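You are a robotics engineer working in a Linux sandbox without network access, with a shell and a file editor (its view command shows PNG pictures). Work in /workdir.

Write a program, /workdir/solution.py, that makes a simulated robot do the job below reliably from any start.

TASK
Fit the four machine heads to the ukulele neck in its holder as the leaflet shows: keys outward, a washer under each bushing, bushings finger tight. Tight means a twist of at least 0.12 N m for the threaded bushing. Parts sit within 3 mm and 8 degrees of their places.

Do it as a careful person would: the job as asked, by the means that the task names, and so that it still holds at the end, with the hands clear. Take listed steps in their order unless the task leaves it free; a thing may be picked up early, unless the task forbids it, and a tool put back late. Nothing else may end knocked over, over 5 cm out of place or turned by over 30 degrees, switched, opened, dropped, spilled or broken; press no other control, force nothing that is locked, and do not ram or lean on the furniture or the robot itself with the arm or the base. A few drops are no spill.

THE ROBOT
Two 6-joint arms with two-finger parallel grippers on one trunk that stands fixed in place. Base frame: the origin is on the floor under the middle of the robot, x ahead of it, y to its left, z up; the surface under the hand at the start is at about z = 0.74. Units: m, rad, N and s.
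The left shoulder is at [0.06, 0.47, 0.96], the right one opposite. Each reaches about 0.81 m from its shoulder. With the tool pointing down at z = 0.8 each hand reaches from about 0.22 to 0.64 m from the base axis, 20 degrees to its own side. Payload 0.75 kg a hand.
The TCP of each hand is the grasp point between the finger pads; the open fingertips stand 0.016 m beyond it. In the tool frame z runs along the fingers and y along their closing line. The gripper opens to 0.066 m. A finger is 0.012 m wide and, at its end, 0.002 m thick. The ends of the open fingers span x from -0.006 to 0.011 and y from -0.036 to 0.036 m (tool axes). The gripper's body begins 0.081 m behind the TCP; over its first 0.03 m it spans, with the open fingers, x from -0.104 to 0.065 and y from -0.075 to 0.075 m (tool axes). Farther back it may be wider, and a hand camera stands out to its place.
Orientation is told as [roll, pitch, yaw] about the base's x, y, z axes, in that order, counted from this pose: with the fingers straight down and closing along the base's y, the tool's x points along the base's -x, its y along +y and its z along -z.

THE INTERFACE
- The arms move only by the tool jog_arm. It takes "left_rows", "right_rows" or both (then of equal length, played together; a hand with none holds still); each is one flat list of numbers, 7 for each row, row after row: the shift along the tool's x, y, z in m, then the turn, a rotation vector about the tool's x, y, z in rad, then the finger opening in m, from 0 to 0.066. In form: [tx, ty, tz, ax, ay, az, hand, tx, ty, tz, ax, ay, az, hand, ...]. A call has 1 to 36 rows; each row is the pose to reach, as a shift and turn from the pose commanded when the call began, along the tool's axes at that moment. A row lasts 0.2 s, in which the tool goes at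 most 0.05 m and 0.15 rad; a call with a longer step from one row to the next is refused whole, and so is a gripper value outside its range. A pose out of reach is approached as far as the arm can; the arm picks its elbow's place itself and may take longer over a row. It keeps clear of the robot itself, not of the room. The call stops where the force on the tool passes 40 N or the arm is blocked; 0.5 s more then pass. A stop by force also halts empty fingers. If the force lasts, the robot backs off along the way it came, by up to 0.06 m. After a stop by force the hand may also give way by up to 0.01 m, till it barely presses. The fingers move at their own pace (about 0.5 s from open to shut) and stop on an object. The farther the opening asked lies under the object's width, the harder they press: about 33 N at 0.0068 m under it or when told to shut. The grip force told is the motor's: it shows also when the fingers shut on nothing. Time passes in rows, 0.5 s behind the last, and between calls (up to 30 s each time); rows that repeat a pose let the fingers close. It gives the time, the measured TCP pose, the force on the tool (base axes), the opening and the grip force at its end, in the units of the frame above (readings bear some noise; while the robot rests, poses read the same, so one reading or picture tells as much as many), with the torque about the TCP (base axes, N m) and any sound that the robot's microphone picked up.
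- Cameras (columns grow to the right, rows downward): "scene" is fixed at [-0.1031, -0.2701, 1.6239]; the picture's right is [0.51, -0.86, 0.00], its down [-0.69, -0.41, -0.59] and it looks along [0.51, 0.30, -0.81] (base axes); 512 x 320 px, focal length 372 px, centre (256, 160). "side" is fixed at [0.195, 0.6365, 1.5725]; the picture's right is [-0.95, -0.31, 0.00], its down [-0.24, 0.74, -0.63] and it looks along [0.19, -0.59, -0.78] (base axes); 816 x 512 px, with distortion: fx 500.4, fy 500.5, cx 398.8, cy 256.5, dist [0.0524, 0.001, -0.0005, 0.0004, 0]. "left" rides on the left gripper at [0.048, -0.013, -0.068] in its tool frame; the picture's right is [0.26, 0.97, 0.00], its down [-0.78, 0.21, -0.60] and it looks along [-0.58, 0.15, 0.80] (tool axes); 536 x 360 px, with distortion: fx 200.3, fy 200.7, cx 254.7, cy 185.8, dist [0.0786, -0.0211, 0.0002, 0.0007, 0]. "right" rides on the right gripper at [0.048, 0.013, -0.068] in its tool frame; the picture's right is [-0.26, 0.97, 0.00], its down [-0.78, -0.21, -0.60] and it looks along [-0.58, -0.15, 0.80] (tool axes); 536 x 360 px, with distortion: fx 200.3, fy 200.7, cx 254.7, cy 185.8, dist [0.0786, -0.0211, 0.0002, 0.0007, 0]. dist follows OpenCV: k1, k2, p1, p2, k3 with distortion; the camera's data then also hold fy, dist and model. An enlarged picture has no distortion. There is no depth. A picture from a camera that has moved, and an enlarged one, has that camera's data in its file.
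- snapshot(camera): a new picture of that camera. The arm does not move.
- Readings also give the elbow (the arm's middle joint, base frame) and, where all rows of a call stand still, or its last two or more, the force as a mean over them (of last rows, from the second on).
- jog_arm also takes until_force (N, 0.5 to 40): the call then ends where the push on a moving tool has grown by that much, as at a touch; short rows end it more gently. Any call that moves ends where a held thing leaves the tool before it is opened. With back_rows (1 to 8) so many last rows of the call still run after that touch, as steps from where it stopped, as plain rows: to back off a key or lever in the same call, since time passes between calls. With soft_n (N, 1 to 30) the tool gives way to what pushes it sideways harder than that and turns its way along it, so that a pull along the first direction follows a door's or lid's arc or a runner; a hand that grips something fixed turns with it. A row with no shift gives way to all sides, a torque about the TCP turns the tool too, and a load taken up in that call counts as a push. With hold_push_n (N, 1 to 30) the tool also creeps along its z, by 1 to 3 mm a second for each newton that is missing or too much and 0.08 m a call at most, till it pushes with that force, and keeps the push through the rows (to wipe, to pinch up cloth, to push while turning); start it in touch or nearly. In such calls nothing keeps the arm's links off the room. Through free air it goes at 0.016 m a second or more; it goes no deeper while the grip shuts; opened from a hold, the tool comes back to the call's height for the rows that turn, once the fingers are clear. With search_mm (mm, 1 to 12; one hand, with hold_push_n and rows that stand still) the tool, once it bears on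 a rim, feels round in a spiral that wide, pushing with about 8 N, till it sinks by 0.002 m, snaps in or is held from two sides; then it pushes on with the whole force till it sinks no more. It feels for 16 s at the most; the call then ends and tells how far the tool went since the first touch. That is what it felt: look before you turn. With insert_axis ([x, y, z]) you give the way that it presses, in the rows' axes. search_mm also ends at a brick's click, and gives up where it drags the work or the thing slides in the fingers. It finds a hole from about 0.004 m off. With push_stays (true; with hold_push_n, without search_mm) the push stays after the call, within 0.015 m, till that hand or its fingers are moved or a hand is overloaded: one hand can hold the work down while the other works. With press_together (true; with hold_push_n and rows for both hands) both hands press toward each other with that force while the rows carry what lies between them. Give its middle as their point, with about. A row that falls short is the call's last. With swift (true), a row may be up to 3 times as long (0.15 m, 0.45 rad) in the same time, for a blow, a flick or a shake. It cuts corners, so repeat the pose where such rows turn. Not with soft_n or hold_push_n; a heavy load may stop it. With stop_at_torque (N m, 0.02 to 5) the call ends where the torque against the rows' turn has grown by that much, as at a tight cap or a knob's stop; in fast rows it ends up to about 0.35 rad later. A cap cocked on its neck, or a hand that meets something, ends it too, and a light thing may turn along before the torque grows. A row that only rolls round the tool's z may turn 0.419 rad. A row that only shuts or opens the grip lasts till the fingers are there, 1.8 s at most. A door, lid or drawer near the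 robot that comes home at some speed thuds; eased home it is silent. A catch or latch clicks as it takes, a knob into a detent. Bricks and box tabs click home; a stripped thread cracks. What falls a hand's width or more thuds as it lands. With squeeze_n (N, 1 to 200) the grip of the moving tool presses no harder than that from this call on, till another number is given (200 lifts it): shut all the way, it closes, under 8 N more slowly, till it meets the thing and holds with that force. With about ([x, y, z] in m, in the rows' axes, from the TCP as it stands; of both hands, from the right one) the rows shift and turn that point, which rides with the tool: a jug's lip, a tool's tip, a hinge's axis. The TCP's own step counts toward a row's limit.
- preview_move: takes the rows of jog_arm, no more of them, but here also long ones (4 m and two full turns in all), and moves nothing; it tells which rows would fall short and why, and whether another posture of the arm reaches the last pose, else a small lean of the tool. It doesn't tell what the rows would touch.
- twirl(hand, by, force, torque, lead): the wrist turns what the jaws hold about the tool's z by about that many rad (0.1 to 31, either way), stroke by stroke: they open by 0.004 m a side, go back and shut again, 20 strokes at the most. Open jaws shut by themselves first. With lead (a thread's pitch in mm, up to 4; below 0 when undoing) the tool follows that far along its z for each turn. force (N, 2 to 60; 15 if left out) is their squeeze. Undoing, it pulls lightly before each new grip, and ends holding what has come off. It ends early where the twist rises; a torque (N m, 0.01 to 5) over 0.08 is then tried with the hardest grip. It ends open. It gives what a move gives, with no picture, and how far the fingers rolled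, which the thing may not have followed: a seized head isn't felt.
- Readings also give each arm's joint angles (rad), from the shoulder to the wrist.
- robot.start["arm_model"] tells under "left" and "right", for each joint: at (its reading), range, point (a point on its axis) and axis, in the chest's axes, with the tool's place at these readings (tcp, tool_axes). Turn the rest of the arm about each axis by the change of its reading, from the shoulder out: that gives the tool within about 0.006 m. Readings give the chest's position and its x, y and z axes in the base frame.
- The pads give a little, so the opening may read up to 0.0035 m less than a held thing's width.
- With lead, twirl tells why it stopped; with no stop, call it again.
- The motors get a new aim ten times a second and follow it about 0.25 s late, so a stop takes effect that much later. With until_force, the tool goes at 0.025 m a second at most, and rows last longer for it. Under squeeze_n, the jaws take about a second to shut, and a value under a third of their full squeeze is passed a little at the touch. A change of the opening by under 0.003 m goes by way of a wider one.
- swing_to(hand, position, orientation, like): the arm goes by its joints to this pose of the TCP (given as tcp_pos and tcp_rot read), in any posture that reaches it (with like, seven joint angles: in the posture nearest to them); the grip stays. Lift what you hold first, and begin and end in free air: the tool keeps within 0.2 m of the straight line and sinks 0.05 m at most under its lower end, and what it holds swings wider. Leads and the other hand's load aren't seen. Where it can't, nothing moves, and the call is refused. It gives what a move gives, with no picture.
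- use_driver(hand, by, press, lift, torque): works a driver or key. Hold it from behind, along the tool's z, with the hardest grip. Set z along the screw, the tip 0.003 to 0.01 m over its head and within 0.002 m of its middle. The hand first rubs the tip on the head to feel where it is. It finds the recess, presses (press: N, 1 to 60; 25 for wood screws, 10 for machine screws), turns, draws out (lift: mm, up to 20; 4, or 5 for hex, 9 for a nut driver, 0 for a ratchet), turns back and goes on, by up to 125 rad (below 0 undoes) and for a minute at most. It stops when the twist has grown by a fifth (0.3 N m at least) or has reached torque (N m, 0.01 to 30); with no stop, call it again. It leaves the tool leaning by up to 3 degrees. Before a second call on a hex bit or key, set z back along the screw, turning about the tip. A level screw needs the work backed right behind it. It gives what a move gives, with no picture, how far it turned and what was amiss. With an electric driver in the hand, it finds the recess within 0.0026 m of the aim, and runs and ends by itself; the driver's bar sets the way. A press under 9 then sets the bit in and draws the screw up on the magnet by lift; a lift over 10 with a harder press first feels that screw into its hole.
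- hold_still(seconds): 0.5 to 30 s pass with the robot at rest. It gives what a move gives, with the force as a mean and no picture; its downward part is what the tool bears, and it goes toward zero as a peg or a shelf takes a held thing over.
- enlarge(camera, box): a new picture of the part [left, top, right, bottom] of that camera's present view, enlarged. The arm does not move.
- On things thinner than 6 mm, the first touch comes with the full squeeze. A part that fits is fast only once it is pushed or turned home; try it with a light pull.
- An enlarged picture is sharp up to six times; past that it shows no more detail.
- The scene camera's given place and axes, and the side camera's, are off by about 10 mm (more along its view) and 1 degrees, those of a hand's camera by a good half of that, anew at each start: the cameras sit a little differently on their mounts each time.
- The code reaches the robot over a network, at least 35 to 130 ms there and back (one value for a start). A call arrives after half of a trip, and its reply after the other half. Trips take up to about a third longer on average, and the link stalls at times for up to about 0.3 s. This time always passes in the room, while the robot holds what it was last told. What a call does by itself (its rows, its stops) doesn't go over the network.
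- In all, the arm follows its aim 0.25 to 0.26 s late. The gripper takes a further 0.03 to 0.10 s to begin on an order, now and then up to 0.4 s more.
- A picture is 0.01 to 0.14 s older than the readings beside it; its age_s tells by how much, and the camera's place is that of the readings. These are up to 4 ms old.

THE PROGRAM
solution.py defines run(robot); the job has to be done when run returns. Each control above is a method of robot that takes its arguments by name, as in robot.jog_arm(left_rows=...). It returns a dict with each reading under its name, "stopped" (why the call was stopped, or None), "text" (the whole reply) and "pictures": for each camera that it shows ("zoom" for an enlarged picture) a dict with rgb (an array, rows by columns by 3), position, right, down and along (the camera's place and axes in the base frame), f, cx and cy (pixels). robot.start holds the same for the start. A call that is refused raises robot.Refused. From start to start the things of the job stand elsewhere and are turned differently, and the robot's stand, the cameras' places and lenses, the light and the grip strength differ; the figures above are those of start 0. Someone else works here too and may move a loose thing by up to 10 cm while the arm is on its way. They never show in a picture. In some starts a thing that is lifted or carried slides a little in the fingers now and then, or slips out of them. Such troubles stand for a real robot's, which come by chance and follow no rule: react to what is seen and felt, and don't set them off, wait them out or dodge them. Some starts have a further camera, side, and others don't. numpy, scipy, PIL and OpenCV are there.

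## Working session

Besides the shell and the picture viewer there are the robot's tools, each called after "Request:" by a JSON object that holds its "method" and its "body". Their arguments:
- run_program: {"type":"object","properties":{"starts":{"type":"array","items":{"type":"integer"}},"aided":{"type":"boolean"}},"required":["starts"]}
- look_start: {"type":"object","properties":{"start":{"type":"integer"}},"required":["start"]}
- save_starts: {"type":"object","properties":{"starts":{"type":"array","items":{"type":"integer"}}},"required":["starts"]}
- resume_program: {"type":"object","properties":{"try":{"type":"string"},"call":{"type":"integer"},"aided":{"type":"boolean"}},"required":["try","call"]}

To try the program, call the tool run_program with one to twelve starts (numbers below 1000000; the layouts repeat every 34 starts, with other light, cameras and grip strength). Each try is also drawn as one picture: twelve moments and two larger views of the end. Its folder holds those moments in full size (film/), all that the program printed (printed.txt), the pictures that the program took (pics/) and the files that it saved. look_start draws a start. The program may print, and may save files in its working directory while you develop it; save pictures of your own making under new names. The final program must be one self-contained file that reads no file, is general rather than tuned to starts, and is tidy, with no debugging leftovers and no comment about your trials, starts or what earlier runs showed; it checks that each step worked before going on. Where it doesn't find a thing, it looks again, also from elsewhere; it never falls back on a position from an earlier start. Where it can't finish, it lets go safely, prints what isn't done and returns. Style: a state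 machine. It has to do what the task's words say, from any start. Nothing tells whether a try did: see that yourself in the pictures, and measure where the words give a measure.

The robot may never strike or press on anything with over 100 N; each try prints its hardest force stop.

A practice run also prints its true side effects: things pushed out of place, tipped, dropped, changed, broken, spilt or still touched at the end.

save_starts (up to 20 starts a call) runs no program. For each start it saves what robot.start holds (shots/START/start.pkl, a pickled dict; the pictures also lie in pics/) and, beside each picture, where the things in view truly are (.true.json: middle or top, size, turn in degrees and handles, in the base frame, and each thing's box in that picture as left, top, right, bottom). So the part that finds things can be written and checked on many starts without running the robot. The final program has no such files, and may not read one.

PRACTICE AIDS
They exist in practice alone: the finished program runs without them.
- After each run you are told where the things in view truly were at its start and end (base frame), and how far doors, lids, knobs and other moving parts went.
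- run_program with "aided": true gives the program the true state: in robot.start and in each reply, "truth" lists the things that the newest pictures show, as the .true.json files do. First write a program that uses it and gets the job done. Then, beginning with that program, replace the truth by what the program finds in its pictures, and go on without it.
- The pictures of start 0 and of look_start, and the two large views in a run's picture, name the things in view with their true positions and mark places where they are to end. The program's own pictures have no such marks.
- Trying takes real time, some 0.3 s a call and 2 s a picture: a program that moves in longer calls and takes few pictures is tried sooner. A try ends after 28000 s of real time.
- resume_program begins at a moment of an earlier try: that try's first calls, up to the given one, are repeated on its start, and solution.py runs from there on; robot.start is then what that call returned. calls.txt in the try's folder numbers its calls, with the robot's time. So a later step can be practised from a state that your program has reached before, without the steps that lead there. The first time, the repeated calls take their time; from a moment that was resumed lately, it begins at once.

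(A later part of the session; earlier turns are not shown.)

```bash
cd /workdir; d=$(ls -d runs/* | tail -1); echo $d; cut -c1-400 $d/printed.txt; ls $d $d/pics | tr '\n' ' '; head -5 $d/calls.txt | cut -c1-300
```

```text
runs/004_start0
/workdir/runs/004_start0 ['.link', 'solution.py', 'printed.txt', 'pics'] True
left rows 9 t 2.4 real 1.8 err mm [ 0.  -2.2 -1.5] deg [-0.12  0.17  0.29] F [6.5, -5.2, 1.8] [] None
time: 2.4
left_tcp_pos: [0.3, 0.2978, 0.9985]
left_tcp_rot: [-0.002, 0.003, 0.005]
left_force: [6.5, -5.2, 1.8]
left_torque: [0.21, 0.17, 0.03]
left_finger_gap: 0.0659
left_grasp_force: 0.2
left_joint angles: [0.62, -0.183, 0.0, 1.981, 0.003, 1.347, 0.623]
left_elbow: [0.063, 0.4678, 1.2661]
right_tcp_pos: [0.3615, -0.3023, 1.001]
right_tcp_rot: [-0.007, 0.01, 0.003]
right_force: [0.7, -0.3, 0.5]
right_torque: [-0.07, 0.14, -0.03]
right_finger_gap: 0.0659
right_grasp_force: 0.1
right_joint angles: [0.508, -0.019, 0.0, 1.792, 0.0, 1.382, 0.504]
right_elbow: [0.107, -0.4442, 1.2611]
left joints allow a turn about the tool's z of: [3.665, -2.443]
chest position: [0.0001, -0.0, 0.96]
chest axes: [[1.0, 0.0, 0.0], [0.0, 1.0, 0.0], [0.0, 0.0, 1.0]]
right rows 12 t 5.5 real 2.55 err mm [ -6.2 -21.1   7. ] deg [-0.57  0.11  0.23] F [-4.8, -6.6, 1.0] [] None
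right rows 1 t 6.3 real 0.78 err mm [ -5.6 -20.1   8.6] deg [-0.29 -0.17  0.11] F [1.0, -0.4, 1.2] [] None
right rows 1 t 7.0 real 0.63 err mm [ -4.9 -19.1   7. ] deg [ 0.   -0.4   0.11] F [-0.3, 0.1, 1.9] [] None
right rows 1 t 7.8 real 0.78 err mm [ -4.9 -19.1   6.6] deg [-0.11 -0.29  0.11] F [1.8, 0.4, 2.5] [] None
pic real 0.67 ['stopped', 'text', 'taken', 'pictures']
right rows 4 t 9.3 real 1.05 err mm [ -2.9  -1.7 -14.9] deg [-0.91  1.21 -0.39] F [13.6, 11.9, -4.4] [] None
right rows 1 t 10.1 real 0.51 err mm [-1.3 -0.1 -1.7] deg [0.   0.23 0.  ] F [11.7, 10.2, -4.1] [] None
right rows 1 t 10.8 real 0.78 err mm [-1.1 -0.2  0.5] deg [0.23 0.11 0.17] F [-0.3, -0.3, -4.4] [] None
right rows 1 t 11.7 real 1.09 err mm [0.9 0.3 3.3] deg [ 0.12 -0.4   0.17] F [-2.8, -1.8, -4.2] [] None
pic real 0.57 ['stopped', 'text', 'taken', 'pictures']
pic real 0.56 ['stopped', 'text', '2.61 times; it has an f, cx and cy of its own', 'pictures']
right rows 4 t 13.3 real 1.29 err mm [ 1.2  1.6 -0.4] deg [-0.4  -0.    0.29] F [8.9, 11.3, -5.0] [] None
right rows 1 t 14.0 real 0.58 err mm [ 0.   0.  -0.5] deg [-0.11 -0.29  0.11] F [9.3, 10.9, -4.4] [] None
right rows 1 t 14.8 real 0.59 err mm [-0.5  0.3 -0.5] deg [ 0.   -0.11  0.  ] F [7.2, 9.4, -6.1] [] None
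right rows 1 t 15.6 real 0.59 err mm [-0.4 -0.5  0.4] deg [ 0.17 -0.   -0.29] F [8.6, 11.3, -4.9] [] None
pic real 0.58 ['stopped', 'text', 'taken', 'pictures']
pic real 0.48 ['stopped', 'text', '2.61 times; it has an f, cx and cy of its own', 'pictures']
right rows 1 t 16.9 real 0.99 err mm [ 0.2 -1.1  0.8] deg [ 0.11 -0.   -0.17] F [0.6, 0.0, -4.6] [] None
right rows 1 t 17.7 real 0.79 err mm [ 0.3 -1.   1. ] deg [ 0.11 -0.   -0.29] F [0.8, -0.7, -2.9] [] None
right rows 1 t 18.4 real 0.55 err mm [ 0.5 -0.6  1.3] deg [ 0.11 -0.11 -0.17] F [-2.9, -2.8, -2.4] [] None
right rows 1 t 19.2 real 0.39 err mm [1.2 1.7 4.3] deg [ 0.17 -0.17  0.11] F [-4.1, -6.0, -1.3] [] None
pic real 0.57 ['stopped', 'text', 'taken', 'pictures']
pic real 0.52 ['stopped', 'text', '2.61 times; it has an f, cx and cy of its own', 'pictures']
right rows 5 t 20.9 real 0.96 err mm [ 0.8  1.9 -3.8] deg [-0.4 -0.   0.4] F [4.7, 8.1, -3.5] [] None
right rows 1 t 21.6 real 0.47 err mm [-0.8 -0.9 -0.5] deg [-0.17 -0.17  0.11] F [5.1, 8.5, -4.5] [] None
right rows 1 t 22.4 real 0.56 err mm [-1.  -0.8 -0.4] deg [0.11 0.17 0.23] F [2.0, 5.8, -5.7] [] None
right rows 1 t 23.1 real 0.61 err mm [ 0.7 -1.5 -0.1] deg [-0.   -0.11 -0.17] F [2.1, 2.7, -6.0] [] None
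pic real 0.67 ['stopped', 'text', 'taken', 'pictures']
pic real 0.52 ['stopped', 'text', '2.61 times; it has an f, cx and cy of its own', 'pictures']
pic real 1.1 ['stopped', 'text', '5.68 times; it has an f, cx and cy of its own', 'pictures']
time: 24.9
left_tcp_pos: [0.2994, 0.2989, 0.9984]
left_tcp_rot: [-0.005, 0.003, 0.005]
left_force: [2.8, -2.3, -0.2]
left_mean force: [2.85, -2.36, -0.13]
left_torque: [0.07, 0.04, 0.04]
left_finger_gap: 0.0659
left_grasp_force: 0.2
left_joint angles: [0.616, -0.19, 0.0, 1.988, 0.005, 1.344, 0.62]
left_elbow: [0.0621, 0.4688, 1.266]
right_tcp_pos: [0.2658, -0.1343, 0.8003]
right_tcp_rot: [0.0, -0.002, -0.003]
right_force: [1.7, 1.7, -5.9]
right_mean force: [1.73, 2.68, -5.76]
right_torque: [0.13, -0.02, -0.07]
right_finger_gap: 0.03
right_grasp_force: 0.0
right_joint angles: [1.023, 0.424, 0.0, 1.916, -0.002, 0.799, 1.026]
right_elbow: [0.1531, -0.318, 1.2093]
chest position: [0.0001, -0.0, 0.96]
chest axes: [[1.0, 0.0, 0.0], [0.0, 1.0, 0.0], [0.0, 0.0, 1.0]]
{'stopped': None, 'text': 'right hand would fall short: row 1 (row 1: joint 2 at its end (1 is at the shoulder); short by 0.304 m and 0.0 rad; no clear posture reaches the last pose from here)', 'right hand would fall short': 'row 1 (row 1: joint 2 at its end (1 is at the shoulder); short by 0.304 m and 0.0 rad; no clear posture reaches the last pose from here)', 'pictures': {}}
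runs/004_start0: calls.txt film film.png pics printed.txt solution.py  runs/004_start0/pics: 000_left.json 000_left.png 000_right.json 000_right.png 000_scene.json 000_scene.png 000_side.json 000_side.png 007_right.json 007_right.png 013_right.json 013_right.png 014_zoom.json 014_zoom.png 019_right.json 019_right.png 020_zoom.json 020_zoom.png 026_right.json 026_right.png 027_zoom.json 027_zoom.png 033_right.json 033_right.png 034_zoom.json 034_zoom.png 035_zoom.json 035_zoom.png 1 2.4 s jog_arm
2 5.5 s jog_arm
3 6.3 s jog_arm
4 7.0 s jog_arm
5 7.8 s jog_arm
```

```bash
cd /workdir; cat > tmp/mont.py <<'EOF'
import sys, numpy as np, cv2
def mont(files,out,cols=2,scale=1.0,label=True):
    ims=[]
    for f in files:
        im=cv2.imread(f) if isinstance(f,str) else f
        if scale!=1: im=cv2.resize(im,None,fx=scale,fy=scale,interpolation=cv2.INTER_AREA if scale<1 else cv2.INTER_CUBIC)
        if label and isinstance(f,str): cv2.putText(im,f.split('/')[-1][:-4],(3,14),0,0.45,(0,255,255),1)
        ims.append(im)
    h=max(i.shape[0] for i in ims); w=max(i.shape[1] for i in ims)
    rows=(len(ims)+cols-1)//cols
    M=np.zeros((rows*h,cols*w,3),np.uint8)
    for k,i in enumerate(ims): M[k//cols*h:k//cols*h+i.shape[0],k%cols*w:k%cols*w+i.shape[1]]=i
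    cv2.imwrite(out,M)
if __name__=='__main__':
    mont(sys.argv[4:],sys.argv[1],int(sys.argv[2]),float(sys.argv[3]))
EOF
cd runs/004_start0/pics; python3 /workdir/tmp/mont.py /workdir/tmp/m.png 3 1 007_right.png 013_right.png 014_zoom.png 019_right.png 020_zoom.png 026_right.png 027_zoom.png 033_right.png 034_zoom.png; cd /workdir
cat > tmp/nest.py <<'EOF'
import pickle, numpy as np, cv2
for s in range(20):
    d=pickle.load(open(f'shots/{s}/start.pkl','rb'))
    out=[]
    for c in ('scene','side','left','right'):
        p=d['pictures'][c]
        im=cv2.GaussianBlur(p['rgb'].astype(np.float32),(0,0),0.8)
        b=(im[...,2]-im[...,0])/(im.sum(2)/3+15)
        g=(im[...,1]-im[...,0])/(im.sum(2)/3+15)
        m=((b>0.02)&(g<0.35)&(im.sum(2)>100)).astype(np.uint8)
        w=((im[...,0]-im[...,2])/(im.sum(2)/3+15)>0.5)
        n,lab,st,ce=cv2.connectedComponentsWithStats(m)
        best=None
        for i in range(1,n):
            if st[i,4]<60: continue
            ring=cv2.dilate((lab==i).astype(np.uint8),np.ones((9,9)))>cv2.dilate((lab==i).astype(np.uint8),np.ones((5,5)))
            sc=w[ring].mean()
            if sc>0.6 and (best is None or st[i,4]>best[0]): best=(st[i,4],ce[i])
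        if best:
            u,v=best[1]; r=np.array(p['right'])*(u-p['cx'])/p['f']+np.array(p['down'])*(v-p['cy'])/p['f']+p['along']
            P=p['position']+r*(0.765-p['position'][2])/r[2]
            out.append((c,np.round(P[:2],3).tolist(),'L %.3f R %.3f'%(np.hypot(P[0]-.06,P[1]-.47),np.hypot(P[0]-.06,P[1]+.47))))
    print(s,out[:3])
EOF
python3 tmp/nest.py
```

```text
0 [('right', [0.443, 0.027], 'L 0.586 R 0.627')]
1 [('scene', [0.506, 0.069], 'L 0.600 R 0.699'), ('right', [0.472, 0.073], 'L 0.572 R 0.681')]
2 [('right', [0.499, 0.022], 'L 0.628 R 0.660')]
3 [('scene', [0.439, 0.058], 'L 0.560 R 0.650'), ('side', [0.46, 0.08], 'L 0.559 R 0.680'), ('right', [0.444, 0.123], 'L 0.518 R 0.706')]
4 [('scene', [0.475, 0.051], 'L 0.590 R 0.666'), ('side', [0.461, 0.064], 'L 0.571 R 0.668'), ('right', [0.447, 0.116], 'L 0.524 R 0.702')]
5 [('side', [0.562, 0.008], 'L 0.683 R 0.693'), ('right', [0.532, 0.041], 'L 0.637 R 0.696')]
6 [('scene', [0.422, 0.029], 'L 0.571 R 0.616'), ('side', [0.444, -0.001], 'L 0.607 R 0.606'), ('right', [0.445, 0.044], 'L 0.574 R 0.642')]
7 []
8 []
9 [('side', [0.509, 0.098], 'L 0.583 R 0.724')]
10 [('right', [0.466, 0.011], 'L 0.613 R 0.629')]
11 [('side', [0.451, 0.024], 'L 0.594 R 0.630')]
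12 [('right', [0.502, 0.125], 'L 0.561 R 0.741')]
13 [('scene', [0.468, 0.016], 'L 0.610 R 0.635'), ('right', [0.444, 0.018], 'L 0.593 R 0.621')]
14 [('side', [0.459, 0.022], 'L 0.600 R 0.633'), ('right', [0.433, -0.006], 'L 0.605 R 0.596')]
15 [('right', [0.52, 0.066], 'L 0.612 R 0.706')]
16 [('right', [0.472, -0.059], 'L 0.670 R 0.582')]
17 [('right', [0.482, 0.036], 'L 0.605 R 0.659')]
18 [('side', [0.51, 0.119], 'L 0.571 R 0.742'), ('right', [0.483, 0.13], 'L 0.543 R 0.735')]
19 [('side', [0.508, 0.069], 'L 0.601 R 0.701')]
```

View /workdir/tmp/m.png

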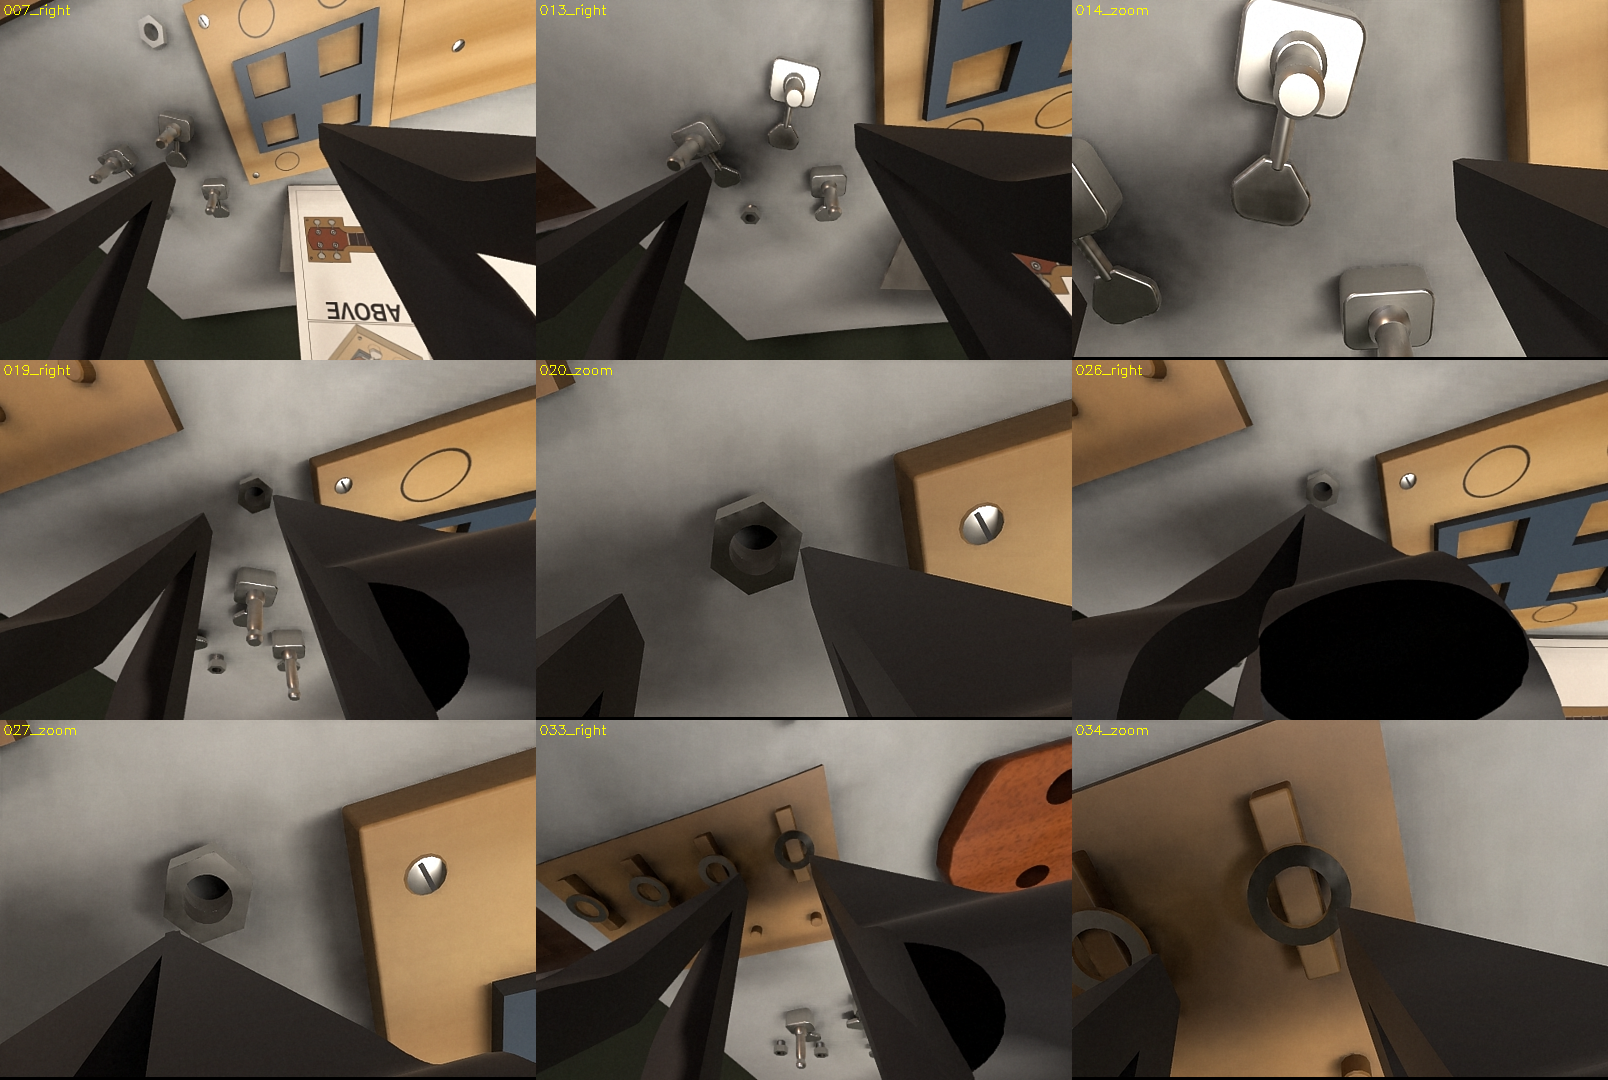

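```bash
cd /workdir; df -h . | tail -1; mkdir -p dev; cat > dev/ex.py <<'EOF'
import pickle, time, os
import numpy as np
from scipy.spatial.transform import Rotation as Rot
R0=np.diag([-1.,1,-1])
def rot(rpy): return Rot.from_euler('xyz',rpy).as_matrix()@R0
def rv(w): return Rot.from_rotvec(w).as_matrix()
def lg(R): return Rot.from_matrix(R).as_rotvec()
def tool(yaw,tilt=0,roll=0): return rv([0,0,np.radians(yaw)])@rv([0,-np.radians(tilt),0])@rv([np.radians(roll),0,0])@R0
class Ex:
    def __init__(s,robot):
        s.robot=robot; s.r=robot.start; s.log=[]; s.cmd={h:s.pose(h) for h in('left','right')}; s.gap={h:0.066 for h in('left','right')}
        s.model=robot.start.get('arm_model')
    def pose(s,h): return np.array(s.r[h+'_tcp_pos']), rot(s.r[h+'_tcp_rot'])
    def rec(s,tag,r,**kw):
        s.log.append(dict(tag=tag,r={k:v for k,v in r.items() if k!='pictures'},cmd={h:(c[0].copy(),c[1].copy()) for h,c in s.cmd.items()},**kw))
    def path(s,h,poses,tag='',**kw):
        for a in range(0,len(poses),36):
            p0,Ra=s.cmd[h]; rows=[]
            for p,R,*g in poses[a:a+36]:
                if g: s.gap[h]=g[0]
                rows+=list(Ra.T@(p-p0))+list(lg(Ra.T@R))+[s.gap[h]]
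            s.r=s.robot.jog_arm(**{h+'_rows':[float(x) for x in rows]},**kw); s.cmd[h]=(np.array(p),R)
            s.rec(tag,s.r)
            if s.r['stopped']: print(tag,s.r['stopped']); break
        return s.r
    def line(s,h,p,R=None,gap=None,step=0.03):
        p0,Ra=s.cmd[h]; R=Ra if R is None else R; p=np.array(p,float)
        w=lg(Ra.T@R); n=int(max(1,np.ceil(np.linalg.norm(p-p0)/step),np.ceil(np.linalg.norm(w)/0.13)))
        if gap is not None: s.gap[h]=gap
        return [(p0+(p-p0)*i/n,Ra@rv(w*i/n)) for i in range(1,n+1)]
    def go(s,h,p,R=None,gap=None,hold=0,tag='',step=0.03,**kw):
        L=s.line(h,p,R,gap,step); return s.path(h,L+[L[-1]]*hold,tag,**kw)
    def pic(s,h,box=None,tag=''):
        r=s.robot.snapshot(camera=h) if box is None else s.robot.enlarge(camera=h,box=[float(b) for b in box])
        p=list(r['pictures'].values())[0]
        s.rec(tag,s.r,pic=dict(p),cam=h); return p
    def aim(s,h,P,half):
        p,R=s.pose(h); sg=1 if h=='right' else -1
        c=R.T@(np.array(P)-p)-[0.048,0.013*sg,-0.068]
        C=np.array([[-0.26*sg,0.97,0],[-0.78,-0.21*sg,-0.6],[-0.58,-0.15*sg,0.8]])@c
        u,v=200.3*C[0]/C[2]+254.7,200.7*C[1]/C[2]+185.8; w=half*200/C[2]*1.49; w=min(max(w,45),260); hh=w/1.49
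        u=np.clip(u,w,536-w); v=np.clip(v,hh,360-hh)
        return [u-w,v-hh,u+w,v+hh]
    def save(s): pickle.dump(dict(log=s.log,model=s.model),open('log.pkl','wb'))
EOF
cat > solution.py <<'EOF'
import sys; sys.path.insert(0,'/workdir/dev')
from ex import *
def run(robot):
    e=Ex(robot); h='left'
    e.go('right',[0.3,-0.35,1.0],tool(0))
    P=np.array([0.42,0.06,0.86]); R=tool(-45,10)
    e.go(h,P,R,gap=0.03,tag='arrive')
    for i in range(3): e.r=robot.hold_still(seconds=1); e.rec('wait',e.r)
    for ax,name in (([0.66,-0.75,0],'rad'),([0.75,0.66,0],'tan'),([0,0,1],'z')):
        for k in [1,2,3,4,5,6,5,4,3,2,1,0,-1,-2,-3,-2,-1,0]:
            e.go(h,P+np.array(ax)*k*0.001,R,tag=name)
    rng=np.random.default_rng(0)
    for k in range(5):
        Q=P+rng.uniform(-0.02,0.02,3)
        e.go(h,Q,R,tag='plain')
        L=[(Q+np.array([0.6,0.2,0.75])*a*0.001*(-1)**i,R) for i,a in enumerate(np.linspace(5,0,10))]
        e.path(h,L,tag='dither')
    e.save()
EOF
```

```text
/dev/vda        252G  1.5G   80G   2% /
```

Request:
{"method": "run_program", "body": {"starts": [0,1]}}

```text
start 0: the program ran to its end; ended at 66 s after 69 calls; force stops 0; side effects: none; picture: runs/005_start0/film.png
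truly, at the start (base frame, m): machine head middle [0.552, -0.104, 0.765], turned -102.0 degrees; machine head middle [0.383, 0.256, 0.765], turned 158.0 degrees; machine head middle [0.485, -0.185, 0.765], turned -84.0 degrees; machine head middle [0.467, -0.115, 0.765], turned -118.0 degrees; bass ukulele neck middle [0.294, 0.169, 0.754], turned -89.0 degrees; washer middle [0.265, -0.133, 0.759], turned -90.0 degrees; washer middle [0.265, -0.178, 0.759], turned -90.0 degrees; washer middle [0.265, -0.223, 0.759], turned -90.0 degrees; washer middle [0.265, -0.268, 0.759], turned -90.0 degrees; threaded bushing middle [0.534, -0.233, 0.747], turned 40.0 degrees; threaded bushing middle [0.553, -0.181, 0.747], turned 40.0 degrees; threaded bushing middle [0.208, -0.115, 0.747], turned -159.0 degrees; threaded bushing middle [0.382, -0.086, 0.747], turned -115.0 degrees; washer board middle [0.29, -0.2, 0.749], turned -90.0 degrees
truly, at the end (base frame, m): machine head middle [0.552, -0.104, 0.765], turned -102.0 degrees; machine head middle [0.383, 0.256, 0.765], turned 158.0 degrees; machine head middle [0.485, -0.185, 0.765], turned -84.0 degrees; machine head middle [0.467, -0.115, 0.765], turned -118.0 degrees; bass ukulele neck middle [0.294, 0.169, 0.754], turned -89.0 degrees; washer middle [0.265, -0.133, 0.759], turned -90.0 degrees; washer middle [0.265, -0.178, 0.759], turned -90.0 degrees; washer middle [0.265, -0.223, 0.759], turned -90.0 degrees; washer middle [0.265, -0.268, 0.759], turned -90.0 degrees; threaded bushing middle [0.534, -0.233, 0.747], turned 40.0 degrees; threaded bushing middle [0.553, -0.181, 0.747], turned 40.0 degrees; threaded bushing middle [0.208, -0.115, 0.747], turned -159.0 degrees; threaded bushing middle [0.382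, -0.086, 0.747], turned -115.0 degrees; washer board middle [0.29, -0.2, 0.749], turned -90.0 degrees; leaflet middle [0.705, 0.165, 0.873], turned -105.0 degrees

start 1: the program ran to its end; ended at 68 s after 69 calls; force stops 0; side effects: none; picture: runs/005_start1/film.png
truly, at the start (base frame, m): machine head middle [0.478, -0.062, 0.765], turned 20.0 degrees; machine head middle [0.637, -0.077, 0.765], turned -26.0 degrees; machine head middle [0.546, -0.188, 0.765], turned -96.0 degrees; machine head middle [0.238, -0.067, 0.765], turned 171.0 degrees; bass ukulele neck middle [0.333, 0.239, 0.754], turned -97.0 degrees; washer middle [0.319, -0.057, 0.759], turned -87.0 degrees; washer middle [0.322, -0.102, 0.759], turned -87.0 degrees; washer middle [0.324, -0.147, 0.759], turned -87.0 degrees; washer middle [0.327, -0.192, 0.759], turned -87.0 degrees; threaded bushing middle [0.455, -0.126, 0.747], turned -85.0 degrees; threaded bushing middle [0.417, -0.255, 0.747], turned -141.0 degrees; threaded bushing middle [0.323, -0.242, 0.747], turned -106.0 degrees; threaded bushing middle [0.577, -0.106, 0.747], turned -51.0 degrees; washer board middle [0.348, -0.123, 0.749], turned -87.0 degrees
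truly, at the end (base frame, m): machine head middle [0.478, -0.062, 0.765], turned 20.0 degrees; machine head middle [0.637, -0.077, 0.765], turned -26.0 degrees; machine head middle [0.546, -0.188, 0.765], turned -96.0 degrees; machine head middle [0.238, -0.067, 0.765], turned 171.0 degrees; bass ukulele neck middle [0.333, 0.239, 0.754], turned -97.0 degrees; washer middle [0.319, -0.057, 0.759], turned -87.0 degrees; washer middle [0.322, -0.102, 0.759], turned -87.0 degrees; washer middle [0.324, -0.147, 0.759], turned -87.0 degrees; washer middle [0.327, -0.192, 0.759], turned -87.0 degrees; threaded bushing middle [0.455, -0.126, 0.747], turned -85.0 degrees; threaded bushing middle [0.417, -0.255, 0.747], turned -141.0 degrees; threaded bushing middle [0.323, -0.242, 0.747], turned -106.0 degrees; threaded bushing middle [0.577, -0.106, 0.747], turned -51.0 degrees; washer board middle [0.348, -0.123, 0.749], turned -87.0 degrees; leaflet middle [0.74, 0.235, 0.873], turned -70.0 degrees
```

```bash
cd /workdir; ls -l --time-style=full-iso runs/*/solution.py runs/*/log.pkl | tail -5; cat > tmp/a.py <<'EOF'
import sys; sys.path.insert(0,'/workdir/dev')
from ex import *
import glob
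L=pickle.load(open(sorted(glob.glob('runs/*/log.pkl'))[-2],'rb'))['log']
P=np.array([0.42,0.06,0.86]); B=np.array([[0.66,-0.75,0],[0.75,0.66,0],[0,0,1]])
np.set_printoptions(suppress=True,linewidth=200)
for l in L[1:]:
    r=l['r']; c=l['cmd']['left']
    print(l['tag'],np.round(B@(c[0]-P)*1000,1),np.round(B@(r['left_tcp_pos']-c[0])*1000,1),np.round(np.degrees(B@lg(rot(r['left_tcp_rot'])@c[1].T)),1),np.round(B@r['left_force'],0))
EOF
python3 tmp/a.py
```

```text
-rw-r--r-- 1 agent agent   2119 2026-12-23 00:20:19.826913574 +0000 runs/004_start0/solution.py
-rw-r--r-- 1 agent agent 147792 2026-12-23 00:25:06.224973342 +0000 runs/005_start0/log.pkl
-rw-r--r-- 1 agent agent    777 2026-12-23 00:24:28.912698544 +0000 runs/005_start0/solution.py
-rw-r--r-- 1 agent agent 147933 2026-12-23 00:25:07.456973394 +0000 runs/005_start1/log.pkl
-rw-r--r-- 1 agent agent    777 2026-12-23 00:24:29.062479701 +0000 runs/005_start1/solution.py
arrive [0. 0. 0.] [-1.2 -0.1  3.6] [-0.1 -0.1  0.4] [-7.  1.  2.]
wait [0. 0. 0.] [-1.1 -0.2  3.2] [-0.  0.  0.] [-7. -1.  3.]
wait [0. 0. 0.] [-1.  -0.3  3.1] [ 0.  -0.1  0. ] [-5.  0.  2.]
wait [0. 0. 0.] [-0.7 -0.5  2.9] [ 0.  -0.1  0. ] [-5. -0.  2.]
rad [ 1. -0.  0.] [-0.8 -0.5  1.9] [-0.1 -0.1  0. ] [-13.  -0.   0.]
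rad [ 2. -0.  0.] [-0.5 -0.4  1.7] [-0.1 -0.1  0. ] [-13.   0.  -0.]
rad [ 3. -0.  0.] [-1.3 -0.4  1.7] [-0.1 -0.1  0. ] [-12.  -1.   0.]
rad [ 4. -0.  0.] [-1.4 -0.3  1.4] [-0.1 -0.1  0. ] [-13.  -0.  -0.]
rad [5. 0. 0.] [-1.1 -0.4  1.9] [-0.1 -0.1  0. ] [-13.  -0.   0.]
rad [6. 0. 0.] [-0.7 -0.2  1.8] [-0.1 -0.1  0. ] [-13.   0.  -0.]
rad [5. 0. 0.] [ 0.4 -0.2  1.8] [-0.1 -0.1  0. ] [-6.  0.  0.]
rad [ 4. -0.  0.] [ 1.4 -0.2  1.8] [-0.1 -0.1  0. ] [ 2. -0.  2.]
rad [ 3. -0.  0.] [ 1.  -0.3  0.2] [-0.1  0.1  0. ] [ 8. -1.  2.]
rad [ 2. -0.  0.] [ 1.2 -0.3 -1. ] [-0.   0.3  0. ] [8. 1. 1.]
rad [ 1. -0.  0.] [-0.1 -0.3 -4.3] [-0.   0.6  0. ] [11. -1. -0.]
rad [0. 0. 0.] [-0.3 -0.2 -6.4] [-0.   0.8  0. ] [11.  1. -1.]
rad [-1.  0.  0.] [ 0.2 -0.2 -6.9] [-0.   0.8  0. ] [14.  0. -1.]
rad [-2.  0.  0.] [-0.7 -0.4 -9.3] [-0.1  1.1  0. ] [16. -1. -3.]
rad [-3.  0.  0.] [ -1.7  -0.4 -10.5] [-0.1  1.3 -0. ] [16. -0. -3.]
rad [-2.  0.  0.] [ -2.7  -0.4 -10.3] [-0.1  1.3 -0. ] [12. -0. -3.]
rad [-1.  0.  0.] [ -3.6  -0.4 -10. ] [-0.1  1.2  0. ] [-2.  1. -3.]
rad [0. 0. 0.] [-3.2 -0.4 -8.7] [-0.1  1.   0. ] [-3.  0. -4.]
tan [-0.  1.  0.] [-2.9 -1.4 -8.2] [-0.1  1.   0. ] [-4.  0. -2.]
tan [-0.  2.  0.] [-2.2 -2.1 -7.2] [-0.   0.8 -0.1] [-5. -0. -3.]
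tan [-0.  3.  0.] [-2.2 -2.4 -7.1] [-0.   0.8 -0.1] [-3. -0. -2.]
tan [-0.  4.  0.] [-1.8 -1.7 -6.9] [-0.   0.8 -0.2] [-5. -0. -3.]
tan [-0.  5.  0.] [-1.9 -1.9 -6.6] [-0.   0.8 -0.1] [-4. -1. -2.]
tan [-0.  6.  0.] [-1.9 -2.1 -6.4] [-0.   0.8 -0.1] [-5. -0. -3.]
tan [-0.  5.  0.] [-1.7 -1.2 -6.4] [-0.   0.8 -0.1] [-3. -0. -3.]
tan [-0.  4.  0.] [-1.6 -0.2 -6.2] [-0.   0.7 -0.1] [-2. -1. -1.]
tan [-0.  3.  0.] [-1.5  0.6 -6. ] [-0.   0.7 -0.1] [ 0.  0. -2.]
tan [-0.  2.  0.] [-1.5  1.3 -5.9] [-0.   0.7 -0.1] [-0. -0. -3.]
tan [-0.  1.  0.] [-1.3  0.8 -5.8] [-0.   0.7 -0.1] [ 1. -1. -3.]
tan [0. 0. 0.] [-1.2  1.3 -5.7] [-0.2  0.7 -0.1] [-2.  1. -2.]
tan [ 0. -1.  0.] [-1.2  0.9 -5.3] [-0.2  0.6 -0.1] [-0.  0. -2.]
tan [ 0. -2.  0.] [-1.2  1.4 -5.2] [-0.2  0.6 -0.1] [-2.  0. -3.]
tan [ 0. -3.  0.] [-1.3  0.6 -5. ] [-0.2  0.6 -0.1] [-0.  0. -2.]
tan [ 0. -2.  0.] [-1.3 -0.5 -4.9] [-0.2  0.6 -0.1] [ 2.  1. -2.]
tan [ 0. -1.  0.] [-1.2 -1.4 -4.8] [-0.2  0.6 -0.1] [ 0. -1. -1.]
tan [0. 0. 0.] [-1.1 -2.1 -4.7] [-0.2  0.6 -0.1] [-2. -0. -2.]
z [0. 0. 1.] [-1.2 -1.8 -5.6] [-0.2  0.6  0. ] [-2. -1. -3.]
z [0. 0. 2.] [-1.4 -1.9 -6.5] [-0.2  0.7  0. ] [-2. -0. -3.]
z [0. 0. 3.] [-1.4 -1.9 -7.4] [-0.2  0.7  0. ] [-2. -0. -3.]
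z [0. 0. 4.] [-2.  -1.8 -8. ] [-0.2  0.9  0. ] [-2.  1. -3.]
z [0. 0. 5.] [-2.4 -1.8 -8.8] [-0.2  1.   0. ] [-2.  0. -3.]
z [0. 0. 6.] [-2.6 -1.7 -9.6] [-0.2  1.1  0. ] [-1.  0. -4.]
z [0. 0. 5.] [-2.3 -1.6 -8.4] [-0.2  1.   0. ] [ 3.  0. -3.]
z [0. 0. 4.] [-2.2 -1.5 -7.2] [-0.2  1.   0. ] [ 4. -0. -2.]
z [0. 0. 3.] [-2.1 -1.5 -6.1] [-0.2  1.   0. ] [ 4. -1. -2.]
z [0. 0. 2.] [-1.8 -1.5 -4.9] [-0.2  0.9 -0.1] [ 4. -0. -0.]
z [0. 0. 1.] [-1.2 -1.5 -3.7] [-0.2  0.7  0. ] [ 1.  1. -0.]
z [0. 0. 0.] [-0.7 -1.5 -2.6] [-0.1  0.5  0. ] [4. 0. 0.]
z [ 0.  0. -1.] [ 0.  -1.6 -1.4] [-0.1  0.3  0. ] [ 9. -1.  0.]
z [ 0.  0. -2.] [ 0.1 -1.6 -0.5] [-0.1  0.3  0. ] [2. 0. 0.]
z [ 0.  0. -3.] [ 0.6 -1.6  0.6] [-0.1  0.2 -0.1] [ 4. -1.  2.]
z [ 0.  0. -2.] [ 0.5 -1.5 -0.5] [-0.1  0.2 -0.1] [ 4. -1.  0.]
z [ 0.  0. -1.] [ 0.4 -1.5 -1.6] [-0.1  0.2 -0.1] [4. 0. 0.]
z [0. 0. 0.] [ 0.4 -1.5 -2.6] [-0.1  0.2 -0.1] [ 4. -0. -0.]
plain [ 10.5  -2.  -18.4] [-2.8  0.4  2.5] [-0.1  0.3 -0.1] [-12.   0.   2.]
dither [ 10.5  -2.  -18.4] [0.1 0.2 3.5] [-0.2 -0.2 -0. ] [-6. -0.  2.]
plain [-22.2  -6.2  16.5] [ 0.1  1.  -9. ] [-0.1  1.  -0. ] [15.  0. -1.]
dither [-22.2  -6.2  16.5] [-1.1 -0.1 -8.7] [-0.2  1.1  0.1] [12.  1. -4.]
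plain [-4.1  9.3  1.7] [-1.8  0.6  2.4] [ 0.  -0.1  0.2] [-12.  -0.  -0.]
dither [-4.1  9.3  1.7] [-0.2  0.7  2.8] [-0.1 -0.1  0. ] [-6. -0.  1.]
plain [  2.   21.4 -19.9] [-2.6 -1.4  1.8] [-0.1  0.3  0. ] [-12.   0.   1.]
dither [  2.   21.4 -19.9] [-0.3 -0.8  2.1] [-0.1 -0.1 -0.1] [-4. -0.  2.]
plain [23.4 -1.6  9.2] [-1.6 -1.1  1.2] [-0.3 -0.1 -0.3] [-15.  -0.  -0.]
dither [23.4 -1.6  9.2] [-0.3 -1.   2.6] [-0.2 -0.1 -0.1] [-10.  -0.   0.]
```

```bash
cd /workdir; cat >> dev/ex.py <<'EOF'

JI=[0,1,3,4,5,6]
class Kin:
    def __init__(s,m,chest=(0,0,0.96)):
        s.at=np.array(m['at'])[JI]; s.pt=np.array(m['point'])[JI]+chest; s.ax=np.array(m['axis'])[JI]; s.ax/=np.linalg.norm(s.ax,axis=1)[:,None]
        s.p=np.array(m['tcp'])+chest; u,_,v=np.linalg.svd(np.array(m['tool_axes']).T); s.R=u@v
    def fk(s,q,jac=False):
        R=np.eye(3); t=np.zeros(3); A=[];P=[]
        for i in range(6):
            a=R@s.ax[i]; p=R@s.pt[i]+t; A.append(a); P.append(p)
            D=rv(a*(q[i]-s.at[i])); R=D@R; t=D@(t-p)+p
        p=R@s.p+t
        if jac:
            A=np.array(A); P=np.array(P); return p,R@s.R,np.vstack([np.cross(A,p-P).T,A.T])
        return p,R@s.R
    def ik(s,p,R,q):
        q=np.array(q,float)
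        for i in range(30):
            a,B,J=s.fk(q,True); e=np.r_[p-a,lg(R@B.T)]
            d=np.linalg.solve(J.T@J+1e-7*np.eye(6),J.T@e); q+=np.clip(d,-.2,.2)
            if abs(d).max()<1e-7: break
        return q
EOF
cat > tmp/a.py <<'EOF'
import sys; sys.path.insert(0,'/workdir/dev')
from ex import *
import glob
np.set_printoptions(suppress=True,linewidth=200)
for k in (-2,-1):
  D=pickle.load(open(sorted(glob.glob('runs/*/log.pkl'))[k],'rb')); L=D['log']; K=Kin(D['model']['left'])
  q0=None
  for l in L[1:] if k==-2 else L[1:23]:
    r=l['r']; c=l['cmd']['left']; q=np.array(r['left_joint angles'])[JI]
    qc=K.ik(*c,q); qm=K.ik(np.array(r['left_tcp_pos']),rot(r['left_tcp_rot']),q)
    if q0 is None: q0=qc; print(q0, qm-q)
    if l['tag'] not in ('tan',): print(l['tag'],np.round((qc-q0)*1000).astype(int),np.round((qm-qc)*1000,1))
EOF
python3 tmp/a.py
```

```text
[ 0.85451546  0.65514608  1.27257967 -0.01389383  1.0405875   0.07438153] [-0.0000297  -0.00056862 -0.00041056 -0.00040852 -0.00114544  0.00231588]
arrive [0 0 0 0 0 0] [ 0.5 -9.7  5.  -0.5  3.3  7.9]
wait [0 0 0 0 0 0] [ 0.4 -7.7  2.5 -0.1  5.7  0.8]
wait [0 0 0 0 0 0] [ 0.6 -8.6  4.7 -0.3  2.4  1.1]
wait [0 0 0 0 0 0] [ 1.  -7.   2.6 -0.4  3.   1.5]
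rad [ 0  3 -6  0  3  0] [ 0.2 -6.1  4.5  2.1 -0.  -0.4]
rad [  0   7 -13   0   6   0] [ 0.1 -4.9  3.1  2.1  0.2 -0.6]
rad [  0  11 -19   0   9   0] [ 0.1 -7.9  8.6  2.1 -2.3 -0.6]
rad [  0  14 -26   0  12   0] [-0.1 -7.6  9.1  2.1 -3.1 -0.7]
rad [  0  18 -32   0  14   0] [ 0.1 -7.3  6.7  2.1 -1.1 -0.6]
rad [  0  21 -39   0  17   0] [-0.3 -6.   4.7  2.1 -0.3 -0.9]
rad [  0  18 -32   0  14   0] [-0.3 -1.9 -2.7  2.2  3.  -1. ]
rad [  0  14 -26   0  12   0] [-0.3  1.7 -9.2  2.2  5.9 -1.1]
rad [  0  11 -19   0   9   0] [-0.2  4.2 -8.5  2.4  5.7 -1. ]
rad [  0   7 -13   0   6   0] [  0.4   9.2 -13.8   0.4  10.2   0.6]
rad [ 0  3 -6  0  3  0] [ 0.3 12.2 -8.2  0.7  6.5  0.4]
rad [0 0 0 0 0 0] [-0.  16.1 -8.3  1.   5.6 -0.1]
rad [ 0 -3  6  0 -3  0] [  0.   18.3 -10.4   1.    5.6   0. ]
rad [ 0 -7 13  0 -6  0] [ 0.3 21.6 -8.4  1.4  5.3  0.1]
rad [  0 -10  19   0  -8   0] [ 0.1 22.4 -5.9  1.9  6.  -1.3]
rad [ 0 -7 13  0 -6  0] [ 0.1 18.7  0.1  1.9  3.6 -1.2]
rad [ 0 -3  6  0 -3  0] [ 0.2 14.1  7.7  1.5 -1.3  0.1]
rad [0 0 0 0 0 0] [ 0.4 11.8  7.5  1.2 -1.8  0.4]
z [ 0 -1 -1  0  2  0] [ 2.6  9.7  0.9  2.6 -0.3  1.8]
z [ 0 -3 -2  0  5  0] [ 2.7 11.5  0.8  2.7  0.1  1.8]
z [ 0 -4 -4  0  8  0] [ 2.7 12.6  1.9  2.7 -2.1  1.9]
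z [ 0 -5 -5  0 10  0] [ 2.4 13.3  2.5  3.  -0.4  1.5]
z [ 0 -6 -6  0 13  0] [ 2.3 14.3  3.2  3.2 -0.2  1.3]
z [ 0 -8 -7  0 15  0] [ 2.1 15.8  3.   3.4  0.5  1. ]
z [ 0 -6 -6  0 13  0] [ 1.9 14.   2.4  3.3  1.   0.8]
z [ 0 -5 -5  0 10  0] [ 1.7 12.7  0.5  3.3  4.2  0.6]
z [ 0 -4 -4  0  8  0] [ 1.7 11.8 -1.8  3.4  7.4  0.5]
z [ 0 -3 -2  0  5  0] [ 1.6  9.9 -2.4  3.4  7.9 -0.6]
z [ 0 -1 -1  0  2  0] [ 1.8  8.7 -4.1  2.9  7.8  0.8]
z [0 0 0 0 0 0] [ 2.   6.4 -3.5  2.6  5.4  1.1]
z [ 0  1  1  0 -2  0] [ 2.3  5.4 -5.6  2.3  5.5  1.5]
z [ 0  3  2  0 -5  0] [ 2.1  4.5 -7.   2.3  8.   1.3]
z [ 0  4  4  0 -7  0] [ 2.2  3.5 -8.9  2.4  8.8  0.3]
z [ 0  3  2  0 -5  0] [ 2.1  4.7 -7.1  2.4  5.9  0.2]
z [ 0  1  1  0 -2  0] [ 1.9  5.8 -5.4  2.4  2.9  0.1]
z [0 0 0 0 0 0] [ 2.1  6.9 -3.8  2.3  0.2  0.3]
plain [  4  62 -48  -1 -13   4] [ -1.7 -10.    9.2   3.3   6.2  -4. ]
dither [  4  62 -48  -1 -13   4] [-1.5 -6.9  1.   3.4  2.3 -2.9]
plain [ 13 -96 112  -3 -16  14] [-3.1 22.6 -9.6  3.5  4.3 -5.3]
dither [ 13 -96 112  -3 -16  14] [-1.  19.3 -5.   4.2  5.  -1.6]
plain [-18 -16  23   4  -7 -20] [ -0.9 -10.1  10.   -0.6  -1.3   2.8]
dither [-18 -16  23   4  -7 -20] [-2.2 -5.1 -0.4  2.6  3.9 -3.1]
plain [-42  35   7   8 -42 -45] [ 1.7 -8.4  8.3  2.1  5.5  0.9]
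dither [-42  35   7   8 -42 -45] [ 0.7 -5.6  3.2  2.5 -0.1 -2.2]
plain [   3   76 -172    0   96    1] [ 0.1 -9.  12.7  6.  -5.5 -6. ]
dither [   3   76 -172    0   96    1] [ 0.8 -5.3  1.   3.4  2.6 -2.3]
[ 0.85473905  0.65504465  1.27282105 -0.01396314  1.04035449  0.07444427] [-0.00094388 -0.00184062  0.00067244  0.00031867 -0.00021447 -0.00105573]
arrive [0 0 0 0 0 0] [ 1.3 -8.9  5.9  2.3  8.4  1.5]
wait [0 0 0 0 0 0] [ 1.3 -7.3  4.3  2.1  6.4  1.5]
wait [0 0 0 0 0 0] [ 1.3 -5.8  0.9  2.1  8.3  1.6]
wait [0 0 0 0 0 0] [ 1.4 -6.1  1.7  1.9  5.8  1.7]
rad [ 0  3 -6  0  3  0] [ 1.1 -7.4  4.1  2.   4.8  1.5]
rad [  0   7 -13   0   6   0] [ 1.  -9.3  8.4  1.6  0.3  2.6]
rad [  0  10 -19   0   9   0] [ 1.4 -8.3  7.1  1.4 -0.4  3. ]
rad [  0  14 -26   0  12   0] [ 1.4 -5.9  4.6  1.2 -0.2  4.1]
rad [  0  18 -32   0  14   0] [ 1.4 -6.9  6.7  1.2 -1.4  4.1]
rad [  0  21 -39   0  17   0] [ 1.5 -5.9  4.5  1.  -2.2  4.3]
rad [  0  18 -32   0  14   0] [ 1.4 -1.5 -4.   1.1  1.9  4.1]
rad [  0  14 -26   0  12   0] [  1.4   2.2 -10.3   1.1   4.6   4.1]
rad [  0  10 -19   0   9   0] [  1.3   5.6 -12.9   1.8   6.8   1.7]
rad [  0   7 -13   0   6   0] [ 1.   8.3 -8.6  2.3  5.8  1.3]
rad [ 0  3 -6  0  3  0] [  0.8  11.4 -10.1   2.6   7.1   0.9]
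rad [0 0 0 0 0 0] [ 0.4 16.1 -8.1  3.1  7.4  1.3]
rad [ 0 -3  6  0 -3  0] [  0.3  19.5 -10.9   3.3   8.8   1.1]
rad [ 0 -7 13  0 -6  0] [ 1.3 22.2 -8.6  1.2  6.9  2.2]
rad [  0 -10  19   0  -8   0] [ 1.3 24.4 -8.5  1.4  6.6  2.1]
rad [ 0 -7 13  0 -6  0] [ 1.2 20.3  0.4  1.4  1.8  2.1]
rad [ 0 -3  6  0 -3  0] [ 1.2 16.9  5.5  1.3  0.1  2.1]
rad [0 0 0 0 0 0] [ 0.6 13.1  6.   3.4 -0.8  0.5]
```

```bash
cd /workdir; cat > solution.py <<'EOF'
import sys; sys.path.insert(0,'/workdir/dev')
from ex import *
def run(robot):
    e=Ex(robot)
    s=int(os.getcwd().split('start')[-1])
    N=np.array({0:[0.46,0.02,0.765],3:[0.45,0.07,0.765],6:[0.44,0.01,0.765],14:[0.455,0.02,0.765]}[s%34])
    rng=np.random.default_rng(s)
    home={'left':([0.3,0.33,1.0],tool(-20)),'right':([0.3,-0.35,1.0],tool(20))}
    for h,o,y0 in (('left','right',-45),('right','left',48)):
        e.go(o,*home[o])
        K=Kin(e.model[h]); S=np.array([0.06,0.47 if h=='left' else -0.47,0.96]); n=0
        while n<(30 if h=='left' else 16):
            R=tool(y0+rng.uniform(-75,75),rng.uniform(-8,35),rng.uniform(-8,8))
            P=N+[*rng.uniform(-0.06,0.04,2),rng.uniform(0.045,0.13)]
            if np.linalg.norm(P-0.2*R[:,2]-S)>0.598: continue
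            c=R.T@(N-P)-[0.048,0,-0.068]; c/=np.linalg.norm(c)
            a=np.degrees(np.arctan2(-c[0],c[2]))
            if not(5<a<33) or abs(c[1])>0.35: continue
            n+=1
            e.go(h,P,R,hold=1,tag='move')
            e.pic(h,e.aim(h,N,0.065),tag='nest')
            if n%4==0:
                d=rng.normal(size=3); d*=0.006/np.linalg.norm(d)
                e.go(h,P+d,R,hold=1,tag='small'); e.pic(h,e.aim(h,N,0.065),tag='nest')
        e.go(h,P+[0,0,0.06])
    e.save()
EOF
```

```text
(no output)
```

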